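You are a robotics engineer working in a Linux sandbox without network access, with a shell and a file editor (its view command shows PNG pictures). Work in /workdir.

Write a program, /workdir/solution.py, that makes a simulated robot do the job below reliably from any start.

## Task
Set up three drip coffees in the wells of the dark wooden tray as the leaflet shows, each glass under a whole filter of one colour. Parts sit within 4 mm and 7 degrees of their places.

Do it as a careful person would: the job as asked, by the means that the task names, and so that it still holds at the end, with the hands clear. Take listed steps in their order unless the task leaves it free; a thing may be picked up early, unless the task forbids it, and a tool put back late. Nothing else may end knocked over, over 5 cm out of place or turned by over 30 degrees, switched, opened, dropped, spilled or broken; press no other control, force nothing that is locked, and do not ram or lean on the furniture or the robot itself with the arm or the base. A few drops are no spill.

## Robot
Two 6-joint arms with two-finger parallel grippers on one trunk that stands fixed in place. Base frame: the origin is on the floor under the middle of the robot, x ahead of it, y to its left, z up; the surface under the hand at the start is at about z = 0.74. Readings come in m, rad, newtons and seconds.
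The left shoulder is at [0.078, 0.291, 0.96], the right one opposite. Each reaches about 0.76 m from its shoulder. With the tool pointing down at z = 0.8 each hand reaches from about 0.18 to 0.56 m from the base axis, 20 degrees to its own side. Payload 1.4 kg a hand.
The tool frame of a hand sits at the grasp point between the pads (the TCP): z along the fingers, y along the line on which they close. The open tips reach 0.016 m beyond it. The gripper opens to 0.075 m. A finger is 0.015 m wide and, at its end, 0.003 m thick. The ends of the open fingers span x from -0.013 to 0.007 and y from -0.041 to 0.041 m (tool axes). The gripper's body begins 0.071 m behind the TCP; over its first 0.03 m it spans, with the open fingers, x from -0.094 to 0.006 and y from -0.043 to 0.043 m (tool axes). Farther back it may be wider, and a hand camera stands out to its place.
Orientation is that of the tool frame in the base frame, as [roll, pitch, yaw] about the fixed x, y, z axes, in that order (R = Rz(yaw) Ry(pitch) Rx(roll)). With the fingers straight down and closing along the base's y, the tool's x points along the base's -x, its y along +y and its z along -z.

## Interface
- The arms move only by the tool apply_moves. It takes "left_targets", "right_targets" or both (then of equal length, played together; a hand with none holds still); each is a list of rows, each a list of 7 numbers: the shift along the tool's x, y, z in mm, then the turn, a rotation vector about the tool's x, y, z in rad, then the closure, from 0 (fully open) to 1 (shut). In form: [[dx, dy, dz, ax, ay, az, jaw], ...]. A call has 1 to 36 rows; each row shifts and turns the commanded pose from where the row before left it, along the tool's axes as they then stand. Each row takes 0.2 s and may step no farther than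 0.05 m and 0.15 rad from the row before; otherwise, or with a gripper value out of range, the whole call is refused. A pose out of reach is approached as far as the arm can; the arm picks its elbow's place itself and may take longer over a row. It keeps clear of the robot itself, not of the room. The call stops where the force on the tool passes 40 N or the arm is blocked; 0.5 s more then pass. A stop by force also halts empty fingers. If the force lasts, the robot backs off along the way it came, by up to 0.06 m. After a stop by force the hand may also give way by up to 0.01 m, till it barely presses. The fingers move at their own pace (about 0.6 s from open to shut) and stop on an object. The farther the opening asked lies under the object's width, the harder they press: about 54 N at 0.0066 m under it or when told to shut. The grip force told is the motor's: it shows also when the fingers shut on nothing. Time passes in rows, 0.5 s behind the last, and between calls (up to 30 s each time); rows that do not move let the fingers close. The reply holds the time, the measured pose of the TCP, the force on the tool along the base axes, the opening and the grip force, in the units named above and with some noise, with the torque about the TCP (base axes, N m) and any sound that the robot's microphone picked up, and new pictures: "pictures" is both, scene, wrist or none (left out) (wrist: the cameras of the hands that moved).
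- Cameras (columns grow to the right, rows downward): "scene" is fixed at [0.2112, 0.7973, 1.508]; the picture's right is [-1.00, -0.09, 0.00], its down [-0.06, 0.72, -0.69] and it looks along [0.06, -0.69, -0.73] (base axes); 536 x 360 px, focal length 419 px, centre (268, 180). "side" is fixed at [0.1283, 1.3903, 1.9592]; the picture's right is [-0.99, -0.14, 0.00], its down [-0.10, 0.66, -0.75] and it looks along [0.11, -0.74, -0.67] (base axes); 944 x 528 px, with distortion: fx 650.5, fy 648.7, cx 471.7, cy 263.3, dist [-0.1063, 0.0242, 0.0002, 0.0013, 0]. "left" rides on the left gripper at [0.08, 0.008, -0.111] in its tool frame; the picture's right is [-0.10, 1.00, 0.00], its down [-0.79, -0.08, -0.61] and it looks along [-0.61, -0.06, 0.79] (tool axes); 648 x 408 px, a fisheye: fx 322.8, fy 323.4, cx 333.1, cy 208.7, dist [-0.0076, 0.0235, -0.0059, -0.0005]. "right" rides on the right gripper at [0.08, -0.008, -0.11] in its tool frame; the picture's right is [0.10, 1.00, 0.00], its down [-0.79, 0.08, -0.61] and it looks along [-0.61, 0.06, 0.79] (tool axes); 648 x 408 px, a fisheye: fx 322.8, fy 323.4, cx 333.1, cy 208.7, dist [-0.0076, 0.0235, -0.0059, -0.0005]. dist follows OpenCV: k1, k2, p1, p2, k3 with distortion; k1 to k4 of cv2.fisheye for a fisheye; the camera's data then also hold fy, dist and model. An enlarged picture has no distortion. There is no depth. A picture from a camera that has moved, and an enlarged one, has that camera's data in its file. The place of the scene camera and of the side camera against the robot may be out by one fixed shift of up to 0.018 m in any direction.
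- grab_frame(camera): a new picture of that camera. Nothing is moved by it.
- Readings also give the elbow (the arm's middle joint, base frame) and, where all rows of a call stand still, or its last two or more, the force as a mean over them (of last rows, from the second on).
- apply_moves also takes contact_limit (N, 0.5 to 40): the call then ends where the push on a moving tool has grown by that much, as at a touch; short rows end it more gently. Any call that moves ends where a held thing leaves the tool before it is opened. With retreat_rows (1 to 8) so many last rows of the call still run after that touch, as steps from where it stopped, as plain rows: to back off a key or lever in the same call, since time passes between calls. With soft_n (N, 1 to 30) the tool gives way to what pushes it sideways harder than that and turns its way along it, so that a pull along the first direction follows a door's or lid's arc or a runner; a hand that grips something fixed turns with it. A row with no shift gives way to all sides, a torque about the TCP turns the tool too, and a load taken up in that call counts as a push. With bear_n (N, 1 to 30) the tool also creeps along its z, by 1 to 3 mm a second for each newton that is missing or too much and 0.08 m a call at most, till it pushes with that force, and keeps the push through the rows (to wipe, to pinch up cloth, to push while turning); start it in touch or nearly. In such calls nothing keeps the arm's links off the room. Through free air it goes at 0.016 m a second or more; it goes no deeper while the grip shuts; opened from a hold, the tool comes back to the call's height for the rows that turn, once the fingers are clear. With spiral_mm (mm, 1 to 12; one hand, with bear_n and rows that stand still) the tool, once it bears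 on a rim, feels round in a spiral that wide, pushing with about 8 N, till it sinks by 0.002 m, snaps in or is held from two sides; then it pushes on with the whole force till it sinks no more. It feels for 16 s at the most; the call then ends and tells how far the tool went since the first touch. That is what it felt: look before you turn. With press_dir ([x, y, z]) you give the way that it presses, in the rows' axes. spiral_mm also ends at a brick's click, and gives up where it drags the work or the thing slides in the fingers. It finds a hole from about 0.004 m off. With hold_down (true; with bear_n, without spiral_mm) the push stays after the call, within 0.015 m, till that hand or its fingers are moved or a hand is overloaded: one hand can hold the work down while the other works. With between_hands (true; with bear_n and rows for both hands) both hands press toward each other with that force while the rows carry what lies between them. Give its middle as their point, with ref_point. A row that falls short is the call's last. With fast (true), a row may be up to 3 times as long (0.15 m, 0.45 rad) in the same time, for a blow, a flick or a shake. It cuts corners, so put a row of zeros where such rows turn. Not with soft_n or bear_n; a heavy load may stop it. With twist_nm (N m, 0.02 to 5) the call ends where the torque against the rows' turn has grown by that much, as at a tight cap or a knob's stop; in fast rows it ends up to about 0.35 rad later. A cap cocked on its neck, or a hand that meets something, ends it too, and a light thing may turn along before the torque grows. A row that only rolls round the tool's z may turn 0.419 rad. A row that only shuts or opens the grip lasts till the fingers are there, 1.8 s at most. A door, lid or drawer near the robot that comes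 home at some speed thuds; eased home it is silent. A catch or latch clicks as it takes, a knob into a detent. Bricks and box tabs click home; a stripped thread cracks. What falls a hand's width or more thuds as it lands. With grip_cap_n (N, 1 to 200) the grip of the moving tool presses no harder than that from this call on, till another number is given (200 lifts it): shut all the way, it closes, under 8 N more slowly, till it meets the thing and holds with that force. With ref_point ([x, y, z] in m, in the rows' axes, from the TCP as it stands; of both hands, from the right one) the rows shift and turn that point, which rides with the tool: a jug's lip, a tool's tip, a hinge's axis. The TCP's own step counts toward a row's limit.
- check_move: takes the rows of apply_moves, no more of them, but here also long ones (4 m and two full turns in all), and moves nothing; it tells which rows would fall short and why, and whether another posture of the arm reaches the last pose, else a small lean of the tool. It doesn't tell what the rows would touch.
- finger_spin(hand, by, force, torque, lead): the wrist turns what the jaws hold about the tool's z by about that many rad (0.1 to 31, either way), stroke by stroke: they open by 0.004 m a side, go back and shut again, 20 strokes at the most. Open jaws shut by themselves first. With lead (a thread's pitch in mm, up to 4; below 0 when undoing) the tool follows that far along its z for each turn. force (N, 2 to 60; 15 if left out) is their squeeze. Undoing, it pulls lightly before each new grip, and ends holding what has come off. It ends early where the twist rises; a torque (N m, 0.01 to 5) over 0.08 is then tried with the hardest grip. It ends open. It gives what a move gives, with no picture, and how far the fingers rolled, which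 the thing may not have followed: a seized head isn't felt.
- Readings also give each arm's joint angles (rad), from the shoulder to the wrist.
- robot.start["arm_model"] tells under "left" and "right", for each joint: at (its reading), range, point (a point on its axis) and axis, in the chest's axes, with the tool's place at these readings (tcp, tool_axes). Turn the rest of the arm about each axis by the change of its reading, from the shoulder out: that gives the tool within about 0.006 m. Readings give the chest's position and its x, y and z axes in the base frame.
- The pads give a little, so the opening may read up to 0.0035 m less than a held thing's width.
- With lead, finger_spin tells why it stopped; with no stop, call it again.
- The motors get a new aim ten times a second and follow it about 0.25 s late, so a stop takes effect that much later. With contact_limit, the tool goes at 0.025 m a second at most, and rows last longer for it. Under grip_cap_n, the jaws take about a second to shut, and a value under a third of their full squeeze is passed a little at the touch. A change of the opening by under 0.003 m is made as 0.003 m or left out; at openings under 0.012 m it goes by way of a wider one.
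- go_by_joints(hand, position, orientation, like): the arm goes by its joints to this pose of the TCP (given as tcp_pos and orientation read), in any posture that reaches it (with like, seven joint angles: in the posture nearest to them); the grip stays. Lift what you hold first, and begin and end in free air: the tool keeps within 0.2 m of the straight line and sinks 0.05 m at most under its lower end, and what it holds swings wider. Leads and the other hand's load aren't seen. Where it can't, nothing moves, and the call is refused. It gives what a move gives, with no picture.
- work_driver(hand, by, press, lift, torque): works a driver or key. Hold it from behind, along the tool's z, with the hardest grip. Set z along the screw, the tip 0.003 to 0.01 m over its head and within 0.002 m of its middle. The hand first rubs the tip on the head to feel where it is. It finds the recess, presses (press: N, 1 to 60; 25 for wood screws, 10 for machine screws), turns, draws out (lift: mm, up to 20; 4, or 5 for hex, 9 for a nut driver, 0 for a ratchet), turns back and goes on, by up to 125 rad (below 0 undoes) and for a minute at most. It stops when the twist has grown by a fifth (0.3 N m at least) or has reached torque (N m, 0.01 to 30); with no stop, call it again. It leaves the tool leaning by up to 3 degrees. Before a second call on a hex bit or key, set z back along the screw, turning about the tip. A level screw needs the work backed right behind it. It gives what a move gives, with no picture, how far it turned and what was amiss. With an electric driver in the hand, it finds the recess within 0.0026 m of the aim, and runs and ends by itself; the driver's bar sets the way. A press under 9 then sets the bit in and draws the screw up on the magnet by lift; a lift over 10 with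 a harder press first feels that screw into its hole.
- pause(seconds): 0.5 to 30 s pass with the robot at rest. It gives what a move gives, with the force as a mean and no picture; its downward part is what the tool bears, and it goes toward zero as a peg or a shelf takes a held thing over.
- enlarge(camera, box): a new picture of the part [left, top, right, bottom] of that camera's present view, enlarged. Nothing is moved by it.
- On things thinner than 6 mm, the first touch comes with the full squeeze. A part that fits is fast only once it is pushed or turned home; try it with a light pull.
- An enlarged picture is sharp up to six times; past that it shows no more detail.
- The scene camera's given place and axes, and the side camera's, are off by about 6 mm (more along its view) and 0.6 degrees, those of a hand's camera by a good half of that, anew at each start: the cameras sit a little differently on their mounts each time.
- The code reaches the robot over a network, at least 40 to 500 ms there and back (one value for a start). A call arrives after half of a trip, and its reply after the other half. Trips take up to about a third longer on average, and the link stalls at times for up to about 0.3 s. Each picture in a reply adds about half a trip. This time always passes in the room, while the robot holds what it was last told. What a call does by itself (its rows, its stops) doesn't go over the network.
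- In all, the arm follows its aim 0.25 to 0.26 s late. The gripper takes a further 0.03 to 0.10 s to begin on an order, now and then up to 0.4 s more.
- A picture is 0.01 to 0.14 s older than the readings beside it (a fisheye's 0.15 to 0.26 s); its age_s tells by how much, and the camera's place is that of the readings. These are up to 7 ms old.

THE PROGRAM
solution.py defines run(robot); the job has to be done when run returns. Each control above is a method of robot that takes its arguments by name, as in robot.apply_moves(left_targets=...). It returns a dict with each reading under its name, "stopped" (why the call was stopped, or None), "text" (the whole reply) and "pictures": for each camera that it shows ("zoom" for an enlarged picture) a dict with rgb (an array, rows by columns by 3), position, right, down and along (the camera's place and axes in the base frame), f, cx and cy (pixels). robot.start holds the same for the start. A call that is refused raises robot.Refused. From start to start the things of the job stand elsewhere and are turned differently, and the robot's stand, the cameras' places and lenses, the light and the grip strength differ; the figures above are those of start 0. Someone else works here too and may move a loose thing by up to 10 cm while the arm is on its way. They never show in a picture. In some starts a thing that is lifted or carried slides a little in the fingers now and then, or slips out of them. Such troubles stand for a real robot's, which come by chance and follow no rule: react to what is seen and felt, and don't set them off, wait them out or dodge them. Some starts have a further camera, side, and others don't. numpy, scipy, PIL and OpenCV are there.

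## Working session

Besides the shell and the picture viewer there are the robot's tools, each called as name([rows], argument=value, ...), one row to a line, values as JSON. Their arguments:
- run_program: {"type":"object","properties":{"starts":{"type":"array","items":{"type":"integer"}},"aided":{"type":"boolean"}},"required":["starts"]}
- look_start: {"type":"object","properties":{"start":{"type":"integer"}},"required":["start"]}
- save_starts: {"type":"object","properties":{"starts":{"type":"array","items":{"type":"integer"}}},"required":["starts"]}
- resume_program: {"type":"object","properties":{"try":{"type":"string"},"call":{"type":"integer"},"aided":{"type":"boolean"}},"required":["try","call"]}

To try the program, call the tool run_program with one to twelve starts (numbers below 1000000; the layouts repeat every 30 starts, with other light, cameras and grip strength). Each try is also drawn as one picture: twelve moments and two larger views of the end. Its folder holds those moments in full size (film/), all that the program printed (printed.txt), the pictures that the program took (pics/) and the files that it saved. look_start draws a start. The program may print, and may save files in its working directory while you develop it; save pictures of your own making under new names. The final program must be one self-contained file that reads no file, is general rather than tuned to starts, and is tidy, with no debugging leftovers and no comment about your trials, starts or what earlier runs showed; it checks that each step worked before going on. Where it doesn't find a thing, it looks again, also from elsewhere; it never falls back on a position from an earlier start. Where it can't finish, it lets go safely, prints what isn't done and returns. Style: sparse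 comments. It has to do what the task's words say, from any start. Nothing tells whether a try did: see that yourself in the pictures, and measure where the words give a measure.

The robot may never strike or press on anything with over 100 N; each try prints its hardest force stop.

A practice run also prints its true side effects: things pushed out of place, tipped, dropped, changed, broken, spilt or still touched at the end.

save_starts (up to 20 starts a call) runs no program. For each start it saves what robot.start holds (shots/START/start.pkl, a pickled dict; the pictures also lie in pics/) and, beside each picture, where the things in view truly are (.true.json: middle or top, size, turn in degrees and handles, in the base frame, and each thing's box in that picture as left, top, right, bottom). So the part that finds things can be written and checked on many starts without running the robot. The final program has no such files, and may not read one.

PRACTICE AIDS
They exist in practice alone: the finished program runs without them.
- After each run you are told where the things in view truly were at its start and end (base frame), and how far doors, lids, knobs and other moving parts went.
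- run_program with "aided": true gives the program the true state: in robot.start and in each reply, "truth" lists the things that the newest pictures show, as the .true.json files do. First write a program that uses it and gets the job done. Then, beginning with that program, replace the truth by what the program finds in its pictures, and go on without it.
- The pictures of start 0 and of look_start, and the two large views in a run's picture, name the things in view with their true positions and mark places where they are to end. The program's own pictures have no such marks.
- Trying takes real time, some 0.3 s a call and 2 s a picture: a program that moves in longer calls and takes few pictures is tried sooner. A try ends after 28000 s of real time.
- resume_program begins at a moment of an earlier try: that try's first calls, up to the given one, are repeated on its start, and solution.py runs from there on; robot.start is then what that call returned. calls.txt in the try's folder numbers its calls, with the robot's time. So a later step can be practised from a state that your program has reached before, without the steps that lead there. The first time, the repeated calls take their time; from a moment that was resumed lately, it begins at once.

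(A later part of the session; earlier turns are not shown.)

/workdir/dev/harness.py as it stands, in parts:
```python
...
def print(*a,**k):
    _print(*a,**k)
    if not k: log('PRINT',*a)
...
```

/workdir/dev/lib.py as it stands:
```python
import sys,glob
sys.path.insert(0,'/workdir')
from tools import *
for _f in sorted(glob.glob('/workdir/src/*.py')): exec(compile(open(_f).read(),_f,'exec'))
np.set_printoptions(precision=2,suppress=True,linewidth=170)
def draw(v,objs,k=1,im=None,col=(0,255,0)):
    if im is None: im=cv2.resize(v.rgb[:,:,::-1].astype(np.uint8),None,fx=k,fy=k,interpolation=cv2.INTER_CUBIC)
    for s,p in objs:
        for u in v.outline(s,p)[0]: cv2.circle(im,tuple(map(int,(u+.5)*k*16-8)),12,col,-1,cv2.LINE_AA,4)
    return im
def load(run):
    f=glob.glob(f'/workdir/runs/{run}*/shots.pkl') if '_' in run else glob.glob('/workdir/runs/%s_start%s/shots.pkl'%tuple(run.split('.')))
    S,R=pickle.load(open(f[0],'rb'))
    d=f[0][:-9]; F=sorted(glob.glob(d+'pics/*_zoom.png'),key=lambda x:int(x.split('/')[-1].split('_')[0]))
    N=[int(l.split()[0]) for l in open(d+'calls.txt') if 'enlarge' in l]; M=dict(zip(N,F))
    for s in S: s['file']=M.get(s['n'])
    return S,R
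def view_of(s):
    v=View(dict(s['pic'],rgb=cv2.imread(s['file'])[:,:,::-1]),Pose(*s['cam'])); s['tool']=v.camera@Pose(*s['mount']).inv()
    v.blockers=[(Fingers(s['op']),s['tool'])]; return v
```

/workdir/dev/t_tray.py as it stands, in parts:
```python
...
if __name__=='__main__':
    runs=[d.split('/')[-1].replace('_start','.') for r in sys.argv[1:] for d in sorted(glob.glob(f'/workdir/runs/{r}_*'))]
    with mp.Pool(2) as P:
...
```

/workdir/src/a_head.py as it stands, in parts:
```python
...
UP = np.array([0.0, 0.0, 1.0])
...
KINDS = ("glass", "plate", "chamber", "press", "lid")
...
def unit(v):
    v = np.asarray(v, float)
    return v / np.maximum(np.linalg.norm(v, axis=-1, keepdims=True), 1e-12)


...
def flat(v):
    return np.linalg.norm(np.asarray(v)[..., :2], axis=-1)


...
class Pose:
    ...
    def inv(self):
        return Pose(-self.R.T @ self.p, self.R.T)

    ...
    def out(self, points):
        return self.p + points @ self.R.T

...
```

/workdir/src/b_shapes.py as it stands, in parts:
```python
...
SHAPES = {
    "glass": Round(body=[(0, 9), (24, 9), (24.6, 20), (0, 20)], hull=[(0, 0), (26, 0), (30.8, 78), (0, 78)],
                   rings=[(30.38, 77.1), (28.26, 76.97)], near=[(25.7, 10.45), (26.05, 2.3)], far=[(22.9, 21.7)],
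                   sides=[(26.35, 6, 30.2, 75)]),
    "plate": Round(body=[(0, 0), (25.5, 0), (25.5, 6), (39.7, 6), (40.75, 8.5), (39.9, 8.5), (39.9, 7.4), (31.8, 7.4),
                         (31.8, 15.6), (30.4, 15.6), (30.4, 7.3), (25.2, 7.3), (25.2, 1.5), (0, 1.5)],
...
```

run_program(starts=[222,223,224,225,226,227,228,229,230,231,232,233], aided=true)

```text
start 222: the program ran to its end; ended at 1115 s after 905 calls; force stops 0; side effects: none; picture: runs/032_start222/film.png
truly, at the start (base frame, m): coffee tray middle [0.422, 0.066, 0.749], turned 93.0 degrees; coffee glass middle [0.297, 0.211, 0.779], turned 135.0 degrees; red filter plate middle [0.53, 0.526, 0.772], turned -103.0 degrees; red filter chamber middle [0.303, -0.093, 0.768], turned -165.0 degrees; red filter press middle [0.293, -0.01, 0.756], turned -66.0 degrees; red filter lid middle [0.311, -0.219, 0.754], turned 89.0 degrees; coffee glass middle [0.311, 0.324, 0.779], turned 85.0 degrees; gold filter plate middle [0.646, 0.499, 0.772], turned -103.0 degrees; gold filter chamber middle [0.582, 0.014, 0.768], turned 150.0 degrees; gold filter press middle [0.576, -0.084, 0.756], turned 43.0 degrees; gold filter lid middle [0.398, -0.211, 0.754], turned 73.0 degrees; coffee glass middle [0.569, 0.126, 0.779], turned -71.0 degrees; blue filter plate middle [0.413, 0.554, 0.772], turned -103.0 degrees; blue filter chamber middle [0.407, -0.355, 0.768], turned 108.0 degrees; blue filter press middle [0.486, 0.305, 0.756], turned -59.0 degrees; blue filter lid middle [0.605, -0.285, 0.754], turned -97.0 degrees
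truly, at the end (base frame, m): coffee tray middle [0.422, 0.066, 0.749], turned 93.0 degrees; coffee glass middle [0.422, 0.066, 0.79], turned 122.0 degrees; red filter plate middle [0.416, 0.181, 0.831], turned -147.0 degrees; red filter chamber middle [0.416, 0.182, 0.859], turned -125.0 degrees; red filter press middle [0.417, 0.182, 0.869], turned -31.0 degrees; red filter lid middle [0.417, 0.182, 0.895], turned 135.0 degrees; coffee glass middle [0.415, 0.181, 0.79], turned 61.0 degrees; gold filter plate middle [0.422, 0.066, 0.831], turned -154.0 degrees; gold filter chamber middle [0.423, 0.066, 0.859], turned 168.0 degrees; gold filter press middle [0.423, 0.066, 0.869], turned 66.0 degrees; gold filter lid middle [0.424, 0.067, 0.895], turned 104.0 degrees; coffee glass middle [0.43, -0.049, 0.79], turned -108.0 degrees; blue filter plate middle [0.43, -0.05, 0.831], turned 178.0 degrees; blue filter chamber middle [0.431, -0.05, 0.859], turned 153.0 degrees; blue filter press middle [0.431, -0.05, 0.869], turned -103.0 degrees; blue filter lid middle [0.43, -0.051, 0.895], turned -64.0 degrees
The three coffees are set up.
VERDICT ok worst 3.2
calls 904 sim 1114.4 real 840

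start 223: the program ran to its end; ended at 1118 s after 915 calls; force stops 0; side effects: none; picture: runs/032_start223/film.png
truly, at the start (base frame, m): coffee tray middle [0.382, -0.02, 0.749], turned -88.0 degrees; coffee glass middle [0.237, 0.315, 0.779], turned 70.0 degrees; red filter plate middle [0.475, 0.399, 0.772], turned -92.0 degrees; red filter chamber middle [0.506, -0.122, 0.768], turned 0.0 degrees; red filter press middle [0.261, 0.048, 0.756], turned -102.0 degrees; red filter lid middle [0.28, -0.472, 0.754], turned -162.0 degrees; coffee glass middle [0.253, 0.171, 0.779], turned -99.0 degrees; gold filter plate middle [0.595, 0.395, 0.772], turned -92.0 degrees; gold filter chamber middle [0.206, -0.261, 0.768], turned 160.0 degrees; gold filter press middle [0.458, -0.28, 0.756], turned 94.0 degrees; gold filter lid middle [0.434, -0.361, 0.754], turned 88.0 degrees; coffee glass middle [0.503, 0.189, 0.779], turned -94.0 degrees; blue filter plate middle [0.355, 0.402, 0.772], turned -92.0 degrees; blue filter chamber middle [0.303, -0.307, 0.768], turned 23.0 degrees; blue filter press middle [0.498, 0.038, 0.756], turned 38.0 degrees; blue filter lid middle [0.554, -0.376, 0.754], turned -92.0 degrees
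truly, at the end (base frame, m): coffee tray middle [0.382, -0.02, 0.749], turned -88.0 degrees; coffee glass middle [0.384, -0.135, 0.79], turned -81.0 degrees; red filter plate middle [0.379, 0.095, 0.831], turned -138.0 degrees; red filter chamber middle [0.38, 0.096, 0.859], turned -29.0 degrees; red filter press middle [0.379, 0.097, 0.869], turned -61.0 degrees; red filter lid middle [0.381, 0.097, 0.895], turned -40.0 degrees; coffee glass middle [0.381, -0.02, 0.79], turned -111.0 degrees; gold filter plate middle [0.382, -0.019, 0.831], turned -142.0 degrees; gold filter chamber middle [0.383, -0.019, 0.859], turned -128.0 degrees; gold filter press middle [0.383, -0.018, 0.869], turned 132.0 degrees; gold filter lid middle [0.384, -0.019, 0.895], turned 138.0 degrees; coffee glass middle [0.379, 0.094, 0.79], turned -123.0 degrees; blue filter plate middle [0.385, -0.135, 0.831], turned -164.0 degrees; blue filter chamber middle [0.386, -0.135, 0.859], turned 52.0 degrees; blue filter press middle [0.386, -0.135, 0.869], turned -7.0 degrees; blue filter lid middle [0.386, -0.134, 0.895], turned -67.0 degrees
The three coffees are set up.
VERDICT ok worst 3.7
calls 914 sim 1117.8 real 850

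start 224: the program ran to its end; ended at 1176 s after 937 calls; force stops 0; side effects: none; picture: runs/032_start224/film.png
truly, at the start (base frame, m): coffee tray middle [0.48, -0.05, 0.749], turned -90.0 degrees; coffee glass middle [0.481, 0.202, 0.779], turned -40.0 degrees; red filter plate middle [0.527, 0.375, 0.772], turned -82.0 degrees; red filter chamber middle [0.364, -0.209, 0.768], turned 173.0 degrees; red filter press middle [0.331, -0.088, 0.756], turned -122.0 degrees; red filter lid middle [0.607, -0.287, 0.754], turned 33.0 degrees; coffee glass middle [0.623, -0.053, 0.779], turned 174.0 degrees; gold filter plate middle [0.645, 0.392, 0.772], turned -82.0 degrees; gold filter chamber middle [0.474, -0.48, 0.768], turned -125.0 degrees; gold filter press middle [0.376, -0.371, 0.756], turned 90.0 degrees; gold filter lid middle [0.345, -0.465, 0.754], turned 135.0 degrees; coffee glass middle [0.624, 0.176, 0.779], turned -127.0 degrees; blue filter plate middle [0.408, 0.357, 0.772], turned -82.0 degrees; blue filter chamber middle [0.452, -0.297, 0.768], turned -168.0 degrees; blue filter press middle [0.331, 0.104, 0.756], turned -94.0 degrees; blue filter lid middle [0.59, -0.399, 0.754], turned 63.0 degrees
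truly, at the end (base frame, m): coffee tray middle [0.48, -0.05, 0.749], turned -90.0 degrees; coffee glass middle [0.481, 0.064, 0.79], turned -60.0 degrees; red filter plate middle [0.482, 0.065, 0.831], turned -120.0 degrees; red filter chamber middle [0.482, 0.065, 0.859], turned -157.0 degrees; red filter press middle [0.481, 0.065, 0.869], turned -96.0 degrees; red filter lid middle [0.482, 0.067, 0.895], turned 72.0 degrees; coffee glass middle [0.481, -0.164, 0.79], turned 157.0 degrees; gold filter plate middle [0.482, -0.051, 0.831], turned -128.0 degrees; gold filter chamber middle [0.483, -0.049, 0.859], turned -69.0 degrees; gold filter press middle [0.484, -0.05, 0.869], turned 134.0 degrees; gold filter lid middle [0.484, -0.049, 0.895], turned -164.0 degrees; coffee glass middle [0.481, -0.051, 0.79], turned -155.0 degrees; blue filter plate middle [0.482, -0.164, 0.831], turned -138.0 degrees; blue filter chamber middle [0.482, -0.164, 0.859], turned -151.0 degrees; blue filter press middle [0.483, -0.163, 0.869], turned -133.0 degrees; blue filter lid middle [0.483, -0.164, 0.895], turned 79.0 degrees
The three coffees are set up.
VERDICT ['gold press d4 t0 z0.853', 'gold lid d4 t0 z0.881'] worst 4.1
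calls 936 sim 1175.8 real 832

start 225: the program ran to its end; ended at 1254 s after 1004 calls; force stops 0; side effects: none; picture: runs/032_start225/film.png
truly, at the start (base frame, m): coffee tray middle [0.449, -0.055, 0.749], turned -91.0 degrees; coffee glass middle [0.391, 0.2, 0.779], turned 91.0 degrees; red filter plate middle [0.425, 0.331, 0.772], turned -95.0 degrees; red filter chamber middle [0.717, -0.281, 0.768], turned 6.0 degrees; red filter press middle [0.294, -0.222, 0.756], turned -161.0 degrees; red filter lid middle [0.378, -0.291, 0.754], turned 99.0 degrees; coffee glass middle [0.395, 0.473, 0.779], turned 106.0 degrees; gold filter plate middle [0.544, 0.321, 0.772], turned -95.0 degrees; gold filter chamber middle [0.581, -0.177, 0.768], turned -121.0 degrees; gold filter press middle [0.29, -0.048, 0.756], turned -104.0 degrees; gold filter lid middle [0.438, -0.479, 0.754], turned 171.0 degrees; coffee glass middle [0.584, 0.105, 0.779], turned -121.0 degrees; blue filter plate middle [0.305, 0.34, 0.772], turned -95.0 degrees; blue filter chamber middle [0.577, 0.002, 0.768], turned -48.0 degrees; blue filter press middle [0.299, 0.166, 0.756], turned 144.0 degrees; blue filter lid middle [0.606, -0.301, 0.754], turned 108.0 degrees
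truly, at the end (base frame, m): coffee tray middle [0.449, -0.055, 0.749], turned -91.0 degrees; coffee glass middle [0.451, 0.058, 0.79], turned 75.0 degrees; red filter plate middle [0.452, 0.059, 0.831], turned -133.0 degrees; red filter chamber middle [0.452, 0.061, 0.859], turned 40.0 degrees; red filter press middle [0.453, 0.061, 0.869], turned -126.0 degrees; red filter lid middle [0.453, 0.061, 0.895], turned 141.0 degrees; coffee glass middle [0.448, -0.056, 0.79], turned 36.0 degrees; gold filter plate middle [0.449, -0.055, 0.831], turned -139.0 degrees; gold filter chamber middle [0.45, -0.055, 0.859], turned -90.0 degrees; gold filter press middle [0.45, -0.055, 0.869], turned -129.0 degrees; gold filter lid middle [0.451, -0.054, 0.895], turned -132.0 degrees; coffee glass middle [0.446, -0.17, 0.79], turned -151.0 degrees; blue filter plate middle [0.446, -0.17, 0.831], turned 160.0 degrees; blue filter chamber middle [0.448, -0.17, 0.859], turned -94.0 degrees; blue filter press middle [0.447, -0.171, 0.869], turned 100.0 degrees; blue filter lid middle [0.447, -0.17, 0.895], turned 127.0 degrees
The three coffees are set up.
VERDICT ok worst 2.2
calls 1003 sim 1253.5 real 894

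start 226: the program ran to its end; ended at 1227 s after 1068 calls; force stops 0; side effects: none; picture: runs/032_start226/film.png
truly, at the start (base frame, m): coffee tray middle [0.396, 0.042, 0.749], turned -93.0 degrees; coffee glass middle [0.237, 0.305, 0.779], turned 173.0 degrees; red filter plate middle [0.358, 0.431, 0.772], turned -106.0 degrees; red filter chamber middle [0.4, -0.261, 0.768], turned 111.0 degrees; red filter press middle [0.241, -0.001, 0.756], turned -131.0 degrees; red filter lid middle [0.227, -0.32, 0.754], turned 121.0 degrees; coffee glass middle [0.53, 0.274, 0.779], turned 62.0 degrees; gold filter plate middle [0.474, 0.398, 0.772], turned -106.0 degrees; gold filter chamber middle [0.216, -0.22, 0.768], turned 102.0 degrees; gold filter press middle [0.227, 0.215, 0.756], turned -50.0 degrees; gold filter lid middle [0.358, -0.35, 0.754], turned -79.0 degrees; coffee glass middle [0.531, 0.053, 0.779], turned 61.0 degrees; blue filter plate middle [0.243, 0.463, 0.772], turned -106.0 degrees; blue filter chamber middle [0.222, -0.477, 0.768], turned 21.0 degrees; blue filter press middle [0.359, 0.278, 0.756], turned 104.0 degrees; blue filter lid middle [0.502, -0.308, 0.754], turned 128.0 degrees
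truly, at the end (base frame, m): coffee tray middle [0.396, 0.042, 0.749], turned -93.0 degrees; coffee glass middle [0.388, -0.073, 0.79], turned 86.0 degrees; red filter plate middle [0.404, 0.157, 0.831], turned -153.0 degrees; red filter chamber middle [0.404, 0.157, 0.859], turned 158.0 degrees; red filter press middle [0.403, 0.157, 0.869], turned -106.0 degrees; red filter lid middle [0.404, 0.158, 0.895], turned -164.0 degrees; coffee glass middle [0.403, 0.157, 0.79], turned 42.0 degrees; gold filter plate middle [0.398, 0.041, 0.831], turned -156.0 degrees; gold filter chamber middle [0.399, 0.041, 0.859], turned 155.0 degrees; gold filter press middle [0.398, 0.042, 0.869], turned -83.0 degrees; gold filter lid middle [0.399, 0.041, 0.895], turned -24.0 degrees; coffee glass middle [0.397, 0.041, 0.79], turned 27.0 degrees; blue filter plate middle [0.39, -0.073, 0.831], turned 129.0 degrees; blue filter chamber middle [0.39, -0.073, 0.859], turned 59.0 degrees; blue filter press middle [0.389, -0.072, 0.869], turned 59.0 degrees; blue filter lid middle [0.39, -0.072, 0.895], turned 163.0 degrees
Trouble: the right arm stopped: it cannot go there
The three coffees are set up.
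VERDICT ok worst 3.2
calls 1067 sim 1227.0 real 902

start 227: the program ran to its end; ended at 1177 s after 998 calls; force stops 0; side effects: none; picture: runs/032_start227/film.png
truly, at the start (base frame, m): coffee tray middle [0.421, 0.189, 0.749], turned -82.0 degrees; coffee glass middle [0.317, 0.551, 0.779], turned -13.0 degrees; red filter plate middle [0.432, 0.443, 0.772], turned -87.0 degrees; red filter chamber middle [0.482, -0.121, 0.768], turned 113.0 degrees; red filter press middle [0.289, 0.031, 0.756], turned 48.0 degrees; red filter lid middle [0.352, -0.347, 0.754], turned 129.0 degrees; coffee glass middle [0.568, 0.246, 0.779], turned 174.0 degrees; gold filter plate middle [0.551, 0.448, 0.772], turned -87.0 degrees; gold filter chamber middle [0.318, -0.204, 0.768], turned -90.0 degrees; gold filter press middle [0.253, -0.122, 0.756], turned 140.0 degrees; gold filter lid middle [0.5, -0.253, 0.754], turned 88.0 degrees; coffee glass middle [0.57, 0.118, 0.779], turned 158.0 degrees; blue filter plate middle [0.312, 0.437, 0.772], turned -87.0 degrees; blue filter chamber middle [0.514, -0.36, 0.768], turned 176.0 degrees; blue filter press middle [0.258, 0.141, 0.756], turned -74.0 degrees; blue filter lid middle [0.573, -0.032, 0.754], turned 79.0 degrees
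truly, at the end (base frame, m): coffee tray middle [0.421, 0.189, 0.749], turned -82.0 degrees; coffee glass middle [0.405, 0.302, 0.79], turned -57.0 degrees; red filter plate middle [0.406, 0.302, 0.831], turned -111.0 degrees; red filter chamber middle [0.405, 0.303, 0.859], turned 158.0 degrees; red filter press middle [0.406, 0.304, 0.869], turned 110.0 degrees; red filter lid middle [0.406, 0.304, 0.895], turned -128.0 degrees; coffee glass middle [0.436, 0.075, 0.79], turned 144.0 degrees; gold filter plate middle [0.423, 0.19, 0.831], turned -122.0 degrees; gold filter chamber middle [0.423, 0.191, 0.859], turned -45.0 degrees; gold filter press middle [0.424, 0.19, 0.869], turned -149.0 degrees; gold filter lid middle [0.423, 0.191, 0.895], turned 135.0 degrees; coffee glass middle [0.422, 0.189, 0.79], turned 160.0 degrees; blue filter plate middle [0.436, 0.074, 0.831], turned -147.0 degrees; blue filter chamber middle [0.437, 0.075, 0.859], turned -132.0 degrees; blue filter press middle [0.437, 0.075, 0.869], turned -32.0 degrees; blue filter lid middle [0.437, 0.074, 0.895], turned 96.0 degrees
The three coffees are set up.
VERDICT ok worst 3.2
calls 997 sim 1177.0 real 895

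start 228: the program ran to its end; ended at 1359 s after 1028 calls; force stops 0; side effects: none; picture: runs/032_start228/film.png
truly, at the start (base frame, m): coffee tray middle [0.534, -0.06, 0.749], turned 66.0 degrees; coffee glass middle [0.338, 0.243, 0.779], turned 102.0 degrees; red filter plate middle [0.56, 0.332, 0.772], turned -86.0 degrees; red filter chamber middle [0.557, -0.306, 0.768], turned 69.0 degrees; red filter press middle [0.331, -0.066, 0.756], turned 177.0 degrees; red filter lid middle [0.377, -0.522, 0.754], turned -98.0 degrees; coffee glass middle [0.436, 0.176, 0.779], turned 176.0 degrees; gold filter plate middle [0.68, 0.34, 0.772], turned -86.0 degrees; gold filter chamber middle [0.295, -0.337, 0.768], turned -60.0 degrees; gold filter press middle [0.334, 0.033, 0.756], turned 41.0 degrees; gold filter lid middle [0.467, -0.426, 0.754], turned -72.0 degrees; coffee glass middle [0.594, 0.222, 0.779], turned -123.0 degrees; blue filter plate middle [0.44, 0.323, 0.772], turned -86.0 degrees; blue filter chamber middle [0.434, -0.327, 0.768], turned 111.0 degrees; blue filter press middle [0.353, 0.122, 0.756], turned -117.0 degrees; blue filter lid middle [0.531, -0.522, 0.754], turned 15.0 degrees
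truly, at the end (base frame, m): coffee tray middle [0.534, -0.06, 0.749], turned 66.0 degrees; coffee glass middle [0.487, -0.165, 0.79], turned 56.0 degrees; red filter plate middle [0.583, 0.044, 0.831], turned -117.0 degrees; red filter chamber middle [0.584, 0.045, 0.859], turned 119.0 degrees; red filter press middle [0.584, 0.046, 0.869], turned -156.0 degrees; red filter lid middle [0.582, 0.046, 0.895], turned -7.0 degrees; coffee glass middle [0.582, 0.043, 0.79], turned 168.0 degrees; gold filter plate middle [0.534, -0.061, 0.831], turned -127.0 degrees; gold filter chamber middle [0.535, -0.061, 0.859], turned 22.0 degrees; gold filter press middle [0.536, -0.06, 0.869], turned 17.0 degrees; gold filter lid middle [0.535, -0.06, 0.895], turned -28.0 degrees; coffee glass middle [0.533, -0.06, 0.79], turned -153.0 degrees; blue filter plate middle [0.487, -0.165, 0.831], turned -137.0 degrees; blue filter chamber middle [0.488, -0.165, 0.859], turned 133.0 degrees; blue filter press middle [0.487, -0.165, 0.869], turned -155.0 degrees; blue filter lid middle [0.487, -0.164, 0.895], turned 58.0 degrees
The three coffees are set up.
VERDICT ok worst 3.4
calls 1027 sim 1358.8 real 917

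start 229: the program ran to its end; ended at 1369 s after 1124 calls; force stops 0; side effects: none; picture: runs/032_start229/film.png
truly, at the start (base frame, m): coffee tray middle [0.37, -0.037, 0.749], turned -90.0 degrees; coffee glass middle [0.201, 0.218, 0.779], turned 22.0 degrees; red filter plate middle [0.47, 0.329, 0.772], turned -95.0 degrees; red filter chamber middle [0.587, -0.326, 0.768], turned -23.0 degrees; red filter press middle [0.222, -0.064, 0.756], turned -109.0 degrees; red filter lid middle [0.209, -0.526, 0.754], turned -5.0 degrees; coffee glass middle [0.392, 0.216, 0.779], turned -99.0 degrees; gold filter plate middle [0.589, 0.319, 0.772], turned -95.0 degrees; gold filter chamber middle [0.338, -0.457, 0.768], turned 53.0 degrees; gold filter press middle [0.216, -0.163, 0.756], turned -71.0 degrees; gold filter lid middle [0.257, -0.245, 0.754], turned 6.0 degrees; coffee glass middle [0.511, 0.096, 0.779], turned 125.0 degrees; blue filter plate middle [0.35, 0.34, 0.772], turned -95.0 degrees; blue filter chamber middle [0.252, -0.347, 0.768], turned 74.0 degrees; blue filter press middle [0.181, 0.119, 0.756], turned -53.0 degrees; blue filter lid middle [0.375, -0.341, 0.754], turned 74.0 degrees
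truly, at the end (base frame, m): coffee tray middle [0.37, -0.037, 0.749], turned -90.0 degrees; coffee glass middle [0.368, -0.152, 0.79], turned -29.0 degrees; red filter plate middle [0.371, 0.079, 0.831], turned -129.0 degrees; red filter chamber middle [0.372, 0.08, 0.859], turned 35.0 degrees; red filter press middle [0.371, 0.08, 0.869], turned -113.0 degrees; red filter lid middle [0.371, 0.08, 0.895], turned 136.0 degrees; coffee glass middle [0.371, 0.078, 0.79], turned -121.0 degrees; gold filter plate middle [0.371, -0.036, 0.831], turned -143.0 degrees; gold filter chamber middle [0.37, -0.036, 0.859], turned 124.0 degrees; gold filter press middle [0.37, -0.036, 0.869], turned -50.0 degrees; gold filter lid middle [0.37, -0.035, 0.895], turned -26.0 degrees; coffee glass middle [0.371, -0.037, 0.79], turned 72.0 degrees; blue filter plate middle [0.369, -0.152, 0.831], turned -159.0 degrees; blue filter chamber middle [0.369, -0.151, 0.859], turned 54.0 degrees; blue filter press middle [0.369, -0.151, 0.869], turned -107.0 degrees; blue filter lid middle [0.369, -0.15, 0.895], turned 106.0 degrees
Trouble: the right arm stopped: stopped in row 6 (right hand): the held thing left the tool; the commanded pose is now the measured one
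Trouble: the blue chamber has left the fingers
The three coffees are set up.
VERDICT ok worst 2.8
calls 1123 sim 1369.1 real 957

start 230: the program ran to its end; ended at 1335 s after 1094 calls; force stops 0; side effects: none; picture: runs/032_start230/film.png
truly, at the start (base frame, m): coffee tray middle [0.489, 0.041, 0.749], turned -91.0 degrees; coffee glass middle [0.289, 0.287, 0.779], turned -33.0 degrees; red filter plate middle [0.532, 0.434, 0.772], turned -81.0 degrees; red filter chamber middle [0.505, -0.347, 0.768], turned 177.0 degrees; red filter press middle [0.375, 0.085, 0.756], turned 122.0 degrees; red filter lid middle [0.47, -0.215, 0.754], turned -17.0 degrees; coffee glass middle [0.354, 0.562, 0.779], turned -93.0 degrees; gold filter plate middle [0.651, 0.452, 0.772], turned -81.0 degrees; gold filter chamber middle [0.608, -0.122, 0.768], turned -32.0 degrees; gold filter press middle [0.338, -0.058, 0.756], turned 93.0 degrees; gold filter lid middle [0.395, -0.41, 0.754], turned 38.0 degrees; coffee glass middle [0.554, 0.293, 0.779], turned 98.0 degrees; blue filter plate middle [0.414, 0.415, 0.772], turned -81.0 degrees; blue filter chamber middle [0.722, -0.289, 0.768], turned 13.0 degrees; blue filter press middle [0.46, 0.288, 0.756], turned 51.0 degrees; blue filter lid middle [0.578, -0.242, 0.754], turned 102.0 degrees
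truly, at the end (base frame, m): coffee tray middle [0.489, 0.041, 0.749], turned -91.0 degrees; coffee glass middle [0.487, -0.075, 0.79], turned -11.0 degrees; red filter plate middle [0.492, 0.154, 0.831], turned -114.0 degrees; red filter chamber middle [0.491, 0.155, 0.859], turned -126.0 degrees; red filter press middle [0.49, 0.155, 0.869], turned 126.0 degrees; red filter lid middle [0.491, 0.154, 0.895], turned 14.0 degrees; coffee glass middle [0.488, 0.04, 0.79], turned -167.0 degrees; gold filter plate middle [0.488, 0.041, 0.831], turned -124.0 degrees; gold filter chamber middle [0.49, 0.041, 0.859], turned -11.0 degrees; gold filter press middle [0.49, 0.042, 0.869], turned 114.0 degrees; gold filter lid middle [0.49, 0.042, 0.895], turned 94.0 degrees; coffee glass middle [0.492, 0.156, 0.79], turned 80.0 degrees; blue filter plate middle [0.486, -0.074, 0.831], turned -141.0 degrees; blue filter chamber middle [0.486, -0.075, 0.859], turned 74.0 degrees; blue filter press middle [0.487, -0.075, 0.869], turned 11.0 degrees; blue filter lid middle [0.486, -0.074, 0.895], turned 135.0 degrees
Trouble: the right arm stopped: stopped in row 8 (right hand): the held thing left the tool; the commanded pose is now the measured one
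Trouble: the red chamber has left the fingers
The three coffees are set up.
VERDICT ok worst 2.2
calls 1093 sim 1335.2 real 922

start 231: the program ran to its end; ended at 1127 s after 958 calls; force stops 0; side effects: none; picture: runs/032_start231/film.png
truly, at the start (base frame, m): coffee tray middle [0.415, -0.018, 0.749], turned 81.0 degrees; coffee glass middle [0.305, 0.218, 0.779], turned 175.0 degrees; red filter plate middle [0.507, 0.345, 0.772], turned -94.0 degrees; red filter chamber middle [0.278, -0.479, 0.768], turned 151.0 degrees; red filter press middle [0.272, -0.022, 0.756], turned 29.0 degrees; red filter lid middle [0.445, -0.295, 0.754], turned -117.0 degrees; coffee glass middle [0.478, 0.24, 0.779], turned 102.0 degrees; gold filter plate middle [0.627, 0.337, 0.772], turned -94.0 degrees; gold filter chamber middle [0.265, -0.181, 0.768], turned 98.0 degrees; gold filter press middle [0.323, -0.387, 0.756], turned 43.0 degrees; gold filter lid middle [0.489, -0.452, 0.754], turned 62.0 degrees; coffee glass middle [0.574, 0.144, 0.779], turned 164.0 degrees; blue filter plate middle [0.387, 0.354, 0.772], turned -94.0 degrees; blue filter chamber middle [0.291, -0.292, 0.768], turned 61.0 degrees; blue filter press middle [0.259, 0.065, 0.756], turned -32.0 degrees; blue filter lid middle [0.591, -0.453, 0.754], turned -137.0 degrees
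truly, at the end (base frame, m): coffee tray middle [0.415, -0.018, 0.749], turned 81.0 degrees; coffee glass middle [0.433, 0.096, 0.79], turned 164.0 degrees; red filter plate middle [0.434, 0.096, 0.831], turned -129.0 degrees; red filter chamber middle [0.433, 0.095, 0.859], turned -91.0 degrees; red filter press middle [0.432, 0.096, 0.869], turned 69.0 degrees; red filter lid middle [0.433, 0.096, 0.895], turned -71.0 degrees; coffee glass middle [0.415, -0.018, 0.79], turned 69.0 degrees; gold filter plate middle [0.416, -0.018, 0.831], turned -131.0 degrees; gold filter chamber middle [0.417, -0.017, 0.859], turned 134.0 degrees; gold filter press middle [0.417, -0.017, 0.869], turned 112.0 degrees; gold filter lid middle [0.418, -0.016, 0.895], turned 120.0 degrees; coffee glass middle [0.397, -0.131, 0.79], turned 129.0 degrees; blue filter plate middle [0.398, -0.131, 0.831], turned -155.0 degrees; blue filter chamber middle [0.397, -0.132, 0.859], turned 86.0 degrees; blue filter press middle [0.398, -0.132, 0.869], turned -78.0 degrees; blue filter lid middle [0.398, -0.131, 0.895], turned -107.0 degrees
The three coffees are set up.
VERDICT ok worst 3.6
calls 957 sim 1126.3 real 847

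start 232: the program ran to its end; ended at 1044 s after 909 calls; force stops 0; side effects: none; picture: runs/032_start232/film.png
truly, at the start (base frame, m): coffee tray middle [0.48, 0.05, 0.749], turned -90.0 degrees; coffee glass middle [0.605, 0.35, 0.779], turned -82.0 degrees; red filter plate middle [0.56, 0.453, 0.772], turned -94.0 degrees; red filter chamber middle [0.334, -0.384, 0.768], turned 7.0 degrees; red filter press middle [0.383, 0.031, 0.756], turned -177.0 degrees; red filter lid middle [0.343, -0.203, 0.754], turned 117.0 degrees; coffee glass middle [0.397, 0.33, 0.779], turned -165.0 degrees; gold filter plate middle [0.68, 0.445, 0.772], turned -94.0 degrees; gold filter chamber middle [0.453, -0.432, 0.768], turned -33.0 degrees; gold filter press middle [0.314, 0.146, 0.756], turned -114.0 degrees; gold filter lid middle [0.595, -0.083, 0.754], turned 106.0 degrees; coffee glass middle [0.619, 0.16, 0.779], turned -132.0 degrees; blue filter plate middle [0.441, 0.461, 0.772], turned -94.0 degrees; blue filter chamber middle [0.723, -0.203, 0.768], turned 117.0 degrees; blue filter press middle [0.313, -0.091, 0.756], turned 59.0 degrees; blue filter lid middle [0.574, -0.287, 0.754], turned 105.0 degrees
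truly, at the end (base frame, m): coffee tray middle [0.48, 0.05, 0.749], turned -90.0 degrees; coffee glass middle [0.481, 0.049, 0.79], turned -119.0 degrees; red filter plate middle [0.482, 0.165, 0.831], turned -129.0 degrees; red filter chamber middle [0.481, 0.166, 0.859], turned 95.0 degrees; red filter press middle [0.481, 0.166, 0.869], turned -132.0 degrees; red filter lid middle [0.481, 0.166, 0.895], turned 160.0 degrees; coffee glass middle [0.481, 0.164, 0.79], turned 172.0 degrees; gold filter plate middle [0.482, 0.05, 0.831], turned -138.0 degrees; gold filter chamber middle [0.483, 0.051, 0.859], turned 28.0 degrees; gold filter press middle [0.483, 0.051, 0.869], turned -101.0 degrees; gold filter lid middle [0.483, 0.052, 0.895], turned 89.0 degrees; coffee glass middle [0.48, -0.065, 0.79], turned -159.0 degrees; blue filter plate middle [0.481, -0.065, 0.831], turned -155.0 degrees; blue filter chamber middle [0.482, -0.064, 0.859], turned 172.0 degrees; blue filter press middle [0.482, -0.065, 0.869], turned 37.0 degrees; blue filter lid middle [0.483, -0.063, 0.895], turned 132.0 degrees
The three coffees are set up.
VERDICT ok worst 3.6
calls 908 sim 1043.8 real 812

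start 233: the program ran to its end; ended at 1352 s after 1148 calls; force stops 0; side effects: none; picture: runs/032_start233/film.png
truly, at the start (base frame, m): coffee tray middle [0.537, 0.061, 0.749], turned -88.0 degrees; coffee glass middle [0.692, 0.15, 0.779], turned -36.0 degrees; red filter plate middle [0.582, 0.481, 0.772], turned -77.0 degrees; red filter chamber middle [0.676, 0.037, 0.768], turned 98.0 degrees; red filter press middle [0.4, -0.021, 0.756], turned 116.0 degrees; red filter lid middle [0.42, -0.436, 0.754], turned -34.0 degrees; coffee glass middle [0.506, 0.312, 0.779], turned 5.0 degrees; gold filter plate middle [0.699, 0.507, 0.772], turned -77.0 degrees; gold filter chamber middle [0.509, -0.233, 0.768], turned -100.0 degrees; gold filter press middle [0.424, -0.115, 0.756], turned -163.0 degrees; gold filter lid middle [0.622, -0.318, 0.754], turned 6.0 degrees; coffee glass middle [0.662, 0.367, 0.779], turned 158.0 degrees; blue filter plate middle [0.465, 0.455, 0.772], turned -77.0 degrees; blue filter chamber middle [0.664, -0.063, 0.768], turned 147.0 degrees; blue filter press middle [0.403, 0.273, 0.756], turned -151.0 degrees; blue filter lid middle [0.403, -0.251, 0.754], turned 128.0 degrees
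truly, at the end (base frame, m): coffee tray middle [0.537, 0.061, 0.749], turned -88.0 degrees; coffee glass middle [0.541, -0.055, 0.79], turned -56.0 degrees; red filter plate middle [0.533, 0.175, 0.831], turned -112.0 degrees; red filter chamber middle [0.534, 0.174, 0.859], turned -176.0 degrees; red filter press middle [0.535, 0.175, 0.869], turned 144.0 degrees; red filter lid middle [0.535, 0.175, 0.895], turned 54.0 degrees; coffee glass middle [0.533, 0.175, 0.79], turned -12.0 degrees; gold filter plate middle [0.537, 0.061, 0.831], turned -83.0 degrees; gold filter chamber middle [0.538, 0.062, 0.859], turned -72.0 degrees; gold filter press middle [0.538, 0.062, 0.869], turned -144.0 degrees; gold filter lid middle [0.539, 0.063, 0.895], turned 46.0 degrees; coffee glass middle [0.537, 0.061, 0.79], turned 125.0 degrees; blue filter plate middle [0.541, -0.054, 0.831], turned -126.0 degrees; blue filter chamber middle [0.541, -0.054, 0.859], turned 175.0 degrees; blue filter press middle [0.542, -0.055, 0.869], turned 177.0 degrees; blue filter lid middle [0.541, -0.053, 0.895], turned 147.0 degrees
The three coffees are set up.
VERDICT ok worst 2.8
calls 1147 sim 1352.1 real 975
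```

```bash
cd /workdir/dev && python3 bias2.py 032; python3 bias3.py 032 | grep -v None
```

```text
glass 36 
   true part-well [ 0.21 -0.37]±[0.94 0.76]  true bearer-well [0. 0.]±[0. 0.]  est bearer-well [0. 0.]±[0. 0.] 
   est held-bearer [ 0.17 -0.23]±[0.72 0.4 ]  true part-bearer [ 0.21 -0.37]±[0.94 0.76]  slope est/true bearer 
plate 36 
   true part-well [ 0.14 -0.67]±[0.64 0.9 ]  true bearer-well [ 0.18 -0.42]±[0.88 0.79]  est bearer-well [ 0.32 -0.33]±[0.71 0.61] 
   est held-bearer [-0.35 -0.12]±[0.75 0.6 ]  true part-bearer [-0.05 -0.25]±[0.8  0.79]  slope est/true bearer [np.float64(1.0), np.float64(1.08)]
chamber 36 
   true part-well [-0.37  0.04]±[1.2  0.77]  true bearer-well [-0.37  0.01]±[0.84 0.76]  est bearer-well [-0.36  0.08]±[0.7  0.67] 
   est held-bearer [-0.2   0.15]±[0.86 0.57]  true part-bearer [-0.    0.03]±[0.83 0.69]  slope est/true bearer [np.float64(0.85), np.float64(0.82)]
press 36 
   true part-well [0.77 0.17]±[1.05 1.01]  true bearer-well [0.82 0.08]±[1.04 0.87]  est bearer-well [-0.45  0.09]±[0.79 0.91] 
   est held-bearer [0.01 0.15]±[1.31 0.49]  true part-bearer [-0.05  0.09]±[0.88 0.64]  slope est/true bearer [np.float64(0.44), np.float64(0.62)]
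lid 36 
   true part-well [1.51 0.21]±[1.3  1.12]  true bearer-well [1.22 0.41]±[1.23 0.94]  est bearer-well [-0.2   0.43]±[0.78 0.86] 
   est held-bearer [ 0.03 -0.13]±[0.62 0.5 ]  true part-bearer [ 0.29 -0.2 ]±[0.84 0.65]  slope est/true bearer [np.float64(0.67), np.float64(0.59)]
(0, 'plate', 'held') 144 est-true rel glass [-0.16  0.23] [0.43 0.46] seen 1.00 dz -0.09 tilt 0.21
(0, 'plate', 'tray') 144 est-true rel glass [-0.13 -0.04] [0.44 0.44] seen 0.97 dz -0.15 tilt 0.00
(1, 'chamber', 'held') 148 est-true rel glass [0.12 0.13] [0.53 0.52] seen 1.00 dz -0.42 tilt 0.44
(1, 'chamber', 'plate') 148 est-true rel glass [ 0.02 -0.04] [0.46 0.54] seen 1.00 dz 0.00 tilt 0.00
(1, 'chamber', 'tray') 148 est-true rel glass [-0.03 -0.13] [0.55 0.32] seen 0.75 dz -0.15 tilt 0.00
(2, 'press', 'chamber') 176 est-true rel glass [-0.44  0.09] [0.8  0.65] seen 1.00 dz -0.38 tilt 0.01
(2, 'press', 'held') 176 est-true rel glass [-0.88  0.25] [1.4  0.72] seen 1.00 dz -0.12 tilt 0.97
(2, 'press', 'plate') 176 est-true rel glass [-0.22 -0.13] [0.72 0.58] seen 0.90 dz 0.00 tilt 0.00
(2, 'press', 'tray') 176 est-true rel glass [ 0.02 -0.07] [0.52 0.41] seen 0.50 dz -0.20 tilt 0.00
(3, 'lid', 'chamber') 144 est-true rel glass [-0.85 -0.03] [0.77 0.74] seen 0.95 dz -0.36 tilt 0.01
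(3, 'lid', 'held') 144 est-true rel glass [-1.62 -0.04] [0.97 0.71] seen 1.00 dz 0.07 tilt 0.40
(3, 'lid', 'plate') 144 est-true rel glass [-0.66 -0.23] [0.64 0.69] seen 0.96 dz -0.00 tilt 0.00
(3, 'lid', 'press') 144 est-true rel glass [-0.89 -0.43] [1.08 0.94] seen 0.00 dz -0.33 tilt 0.01
(3, 'lid', 'tray') 144 est-true rel glass [ 0.05 -0.03] [0.55 0.36] seen 0.18 dz -0.23 tilt 0.00
```

```bash
cd /workdir/dev && cat > bias4.py <<'E'
from lib import *
import collections,re
D=collections.defaultdict(list); M=collections.defaultdict(list)
for d in sorted(sum([glob.glob(f'/workdir/runs/{r}_*') for r in sys.argv[1:]],[])):
    S,_=pickle.load(open(d+'/shots.pkl','rb')); prev={}
    for s in S:
        if s['pic']['f']<600 or not s['truth']: continue
        tr=[t for t in s['truth'] if 'tray' in t['name']]
        if tr: tray=tr[0]
        tool=Pose(*s['cam'])@Pose(*s['mount']).inv(); a=np.radians(tray['yaw'])
        w=min([np.array(tray['centre'][:2])+k*.115*np.array([np.cos(a),np.sin(a)]) for k in(-1,0,1)],key=lambda w:flat(w-tool.p[:2]))
        if flat(w-tool.p[:2])>.03: continue
        h=unit(np.cross(tool.R[:,1],UP))[:2]
        st=[(k,p) for k,c,p,R,ok,slot in s['parts'] if slot is not None and flat(p[:2]-w)<.03]
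        et=[q for q in s['parts'] if q[0]=='tray'][0]; ew=min([(et[2]+k*.115*et[3][:,0])[:2] for k in(-1,0,1)],key=lambda q:flat(q-w))
        for k,p in st:
            T=[t for t in s['truth'] if t['name'].split()[-1]==k and flat(np.array(t['centre'][:2])-w)<.01]
            if not T: continue
            c=np.array(T[0]['centre'][:2]); key=(k,tuple(w.round(2)))
            if not s['load']: D[k,len(st)].append(np.r_[c-w,p[:2]-ew,h/1e3]*1e3)
            if key in prev: M[k,len(st),str(s['load'] and s['load'][0])].append(np.r_[(c-prev[key])*1e3,(c-prev[key])@h*1e3])
            prev[key]=c
for k in sorted(D,key=lambda k:(KINDS.index(k[0]),k[1])):
    a=np.array(D[k]); print(k,len(a),'true',a[:,:2].mean(0),a[:,:2].std(0),'est',a[:,2:4].mean(0),'heading',a[:,4:].mean(0))
for k in sorted(M,key=lambda k:(KINDS.index(k[0]),k[1])):
    a=np.array(M[k]); 
    if abs(a).sum()>5: print('moved',k,len(a),'sum',a.sum(0),'n',(abs(a[:,:2]).sum(1)>0).sum())
E
python3 bias4.py 032
```

```text
('glass', 1) 36 true [ 0.   -0.39] [1.03 0.67] est [-0.04 -0.06] heading [ 0.83 -0.44]
('glass', 2) 37 true [-0.08 -0.38] [1.03 0.66] est [ 0.06 -0.43] heading [ 0.8  -0.53]
('glass', 3) 36 true [ 0.   -0.39] [0.98 0.67] est [ 0.07 -0.43] heading [0.83 0.29]
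('glass', 4) 36 true [ 0.   -0.39] [1.   0.67] est [ 0.01 -0.42] heading [ 0.85 -0.11]
('glass', 5) 43 true [-0.   -0.35] [1.06 0.65] est [-0.07 -0.38] heading [0.84 0.34]
('plate', 2) 37 true [-0.32 -0.57] [0.91 0.72] est [ 0.02 -0.25] heading [ 0.8  -0.53]
('plate', 3) 36 true [-0.28 -0.33] [0.91 0.66] est [-0.27 -0.36] heading [0.83 0.29]
('plate', 4) 36 true [ 0.5  -0.36] [1.   0.73] est [-0.31 -0.38] heading [ 0.85 -0.11]
('plate', 5) 43 true [ 0.67 -0.12] [1.08 0.71] est [-0.23 -0.43] heading [0.84 0.34]
('chamber', 3) 36 true [-0.33 -0.19] [1.15 0.84] est [-0.15 -0.21] heading [0.83 0.29]
('chamber', 4) 36 true [ 0.75 -0.08] [1.11 0.86] est [-0.32 -0.22] heading [ 0.85 -0.11]
('chamber', 5) 43 true [1.07 0.3 ] [1.16 0.89] est [-0.   -0.42] heading [0.84 0.34]
('press', 4) 36 true [ 0.69 -0.08] [1.21 0.9 ] est [-0.21 -0.13] heading [ 0.85 -0.11]
('press', 5) 43 true [1.09 0.44] [1.25 0.87] est [-0.2 -0.1] heading [0.84 0.34]
('lid', 5) 43 true [1.3  0.93] [1.25 1.06] est [ 0.02 -0.16] heading [0.84 0.34]
moved ('glass', 3, 'press') 176 sum [-1.    0.   -0.98] n 3
moved ('plate', 2, 'chamber') 148 sum [-1.    8.    0.31] n 16
moved ('plate', 3, 'press') 176 sum [28.   -1.   30.78] n 39
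moved ('plate', 4, 'lid') 144 sum [ 7.   8.  10.6] n 12
moved ('chamber', 3, 'press') 176 sum [38.    4.   41.64] n 43
moved ('chamber', 4, 'lid') 144 sum [17.   14.   23.02] n 19
moved ('chamber', 5, 'None') 43 sum [-3.   -2.   -4.58] n 4
moved ('press', 4, 'lid') 144 sum [18.   19.   25.23] n 23
moved ('press', 5, 'None') 43 sum [-2.   -2.   -2.72] n 6
```

```bash
cd /workdir/dev && cat > bias5.py <<'E'
from lib import *
import collections,re
M=collections.defaultdict(list)
for d in sorted(sum([glob.glob(f'/workdir/runs/{r}_*') for r in sys.argv[1:]],[])):
    S,_=pickle.load(open(d+'/shots.pkl','rb')); seq=[]
    for s in S:
        if s['pic']['f']<600 or not s['truth']: continue
        if s['load']: seq.append(s); continue
        if len(seq)==4 and seq[0]['load'][0]!='glass':
            k=seq[0]['load'][0]; bk={'plate':'glass','chamber':'plate','press':'chamber','lid':'chamber'}[k]; seq.append(s)
            tool=Pose(*seq[3]['cam'])@Pose(*seq[3]['mount']).inv(); h=unit(np.cross(tool.R[:,1],UP)); w=(tool@Pose(*seq[3]['load'][2:])).p; row=[]
            if w[2]<.8: seq=[]; continue
            for q in seq:
                g=lambda kind:min([np.array(t['centre']) for t in q['truth'] if t['name'].split()[-1]==kind]+[np.full(3,np.nan)],key=lambda c:np.nan_to_num(flat(c-w),nan=9))
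                t=Pose(*q['cam'])@Pose(*q['mount']).inv(); eb=min([p[2] for p in q['parts'] if p[0]==bk],key=lambda c:flat(c-w))
                held=t@Pose(*q['load'][2:]) if q['load'] else None
                if q is seq[0]: b0=g(bk); e0=eb
                row.append([(g(bk)-b0)@h*1e3,(g(k)-g(bk))@h*1e3,(held.out(SHAPES[k].middle)-eb)@h*1e3 if held else np.nan,(held.p-eb)@h*1e3 if held else np.nan,(g(k)[2]-g(bk)[2])*1e3,np.degrees(held.R[:,2]@h) if held else np.nan,(eb-e0)@h*1e3])
            M[k].append(row)
        seq=[]
print('bearer moved, true part-bearer, est mid-bearer, est foot-bearer, dz, est lean fwd, est bearer moved')
for k in M:
    a=np.array(M[k]); print(k,len(a))
    for i in range(5): print('  ',np.nanmean(a[:,i],0),np.nanstd(a[:,i],0))
E
python3 bias5.py 032 2>/dev/null
```

```text
bearer moved, true part-bearer, est mid-bearer, est foot-bearer, dz, est lean fwd, est bearer moved
plate 36
   [ 0.   -1.44 -1.61 -1.65 80.11  0.34  0.  ] [0.   2.08 1.82 1.83 1.9  0.32 0.  ]
   [ 0.   -0.47 -0.64 -0.65 66.56  0.08  0.01] [0.   1.47 1.47 1.51 3.39 0.41 0.09]
   [ 0.   -0.3  -0.38 -0.4  52.44  0.09  0.02] [0.   0.79 0.65 0.65 0.93 0.17 0.11]
   [-0.04 -0.1  -0.33 -0.35 41.25  0.14  0.03] [0.15 0.87 0.75 0.75 0.43 0.15 0.09]
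   [-0.01 -0.08   nan   nan 41.     nan  0.03] [0.23 0.78  nan  nan 0.    nan 0.11]
chamber 35
   [ 0.   -1.91 -1.77 -2.05 67.43  0.56  0.  ] [0.   2.21 2.35 2.51 4.61 0.64 0.  ]
   [ 0.   -1.61 -1.41 -1.65 52.74  0.49 -0.03] [0.   1.63 1.52 1.66 3.28 0.43 0.07]
   [ 0.   -0.05  0.09 -0.02 41.51  0.23 -0.05] [0.   0.77 0.76 0.79 0.97 0.2  0.08]
   [ 0.05 -0.11 -0.14 -0.15 28.34  0.03 -0.03] [0.59 0.73 0.8  0.82 0.47 0.2  0.18]
   [ 0.1  -0.04   nan   nan 28.     nan  0.01] [0.54 0.89  nan  nan 0.    nan 0.21]
press 32
   [ 0.   -0.74 -1.02 -1.19 79.09  0.56  0.  ] [0.   1.91 1.97 2.03 2.83 0.66 0.  ]
   [ 0.   -0.18 -0.68 -0.85 59.94  0.6   0.  ] [0.   1.25 1.27 1.33 4.3  0.48 0.14]
   [ 0.    0.67  0.09  0.02 49.66  0.28  0.01] [0.   0.9  0.75 0.8  1.13 0.25 0.19]
   [ 1.07 -0.2  -0.    0.17 11.03 -0.62  0.1 ] [0.87 0.75 1.27 1.27 0.47 0.78 0.21]
   [ 1.09  0.01   nan   nan 10.     nan  0.17] [0.86 0.85  nan  nan 0.    nan 0.24]
lid 36
   [ 0.   -0.82 -1.71 -1.77 75.92  0.25  0.  ] [0.   1.94 1.89 1.95 4.55 0.61 0.  ]
   [ 0.    0.17 -0.76 -0.81 59.14  0.18 -0.08] [0.   1.35 1.11 1.17 3.15 0.46 0.15]
   [ 0.    0.82  0.02 -0.02 46.75  0.13 -0.15] [0.   0.98 0.79 0.81 1.53 0.27 0.22]
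   [ 0.64  0.51  0.01  0.03 36.11 -0.07 -0.12] [0.85 0.88 0.6  0.62 0.39 0.53 0.24]
   [ 0.51  0.42   nan   nan 36.     nan -0.12] [0.89 0.83  nan  nan 0.    nan 0.25]
```

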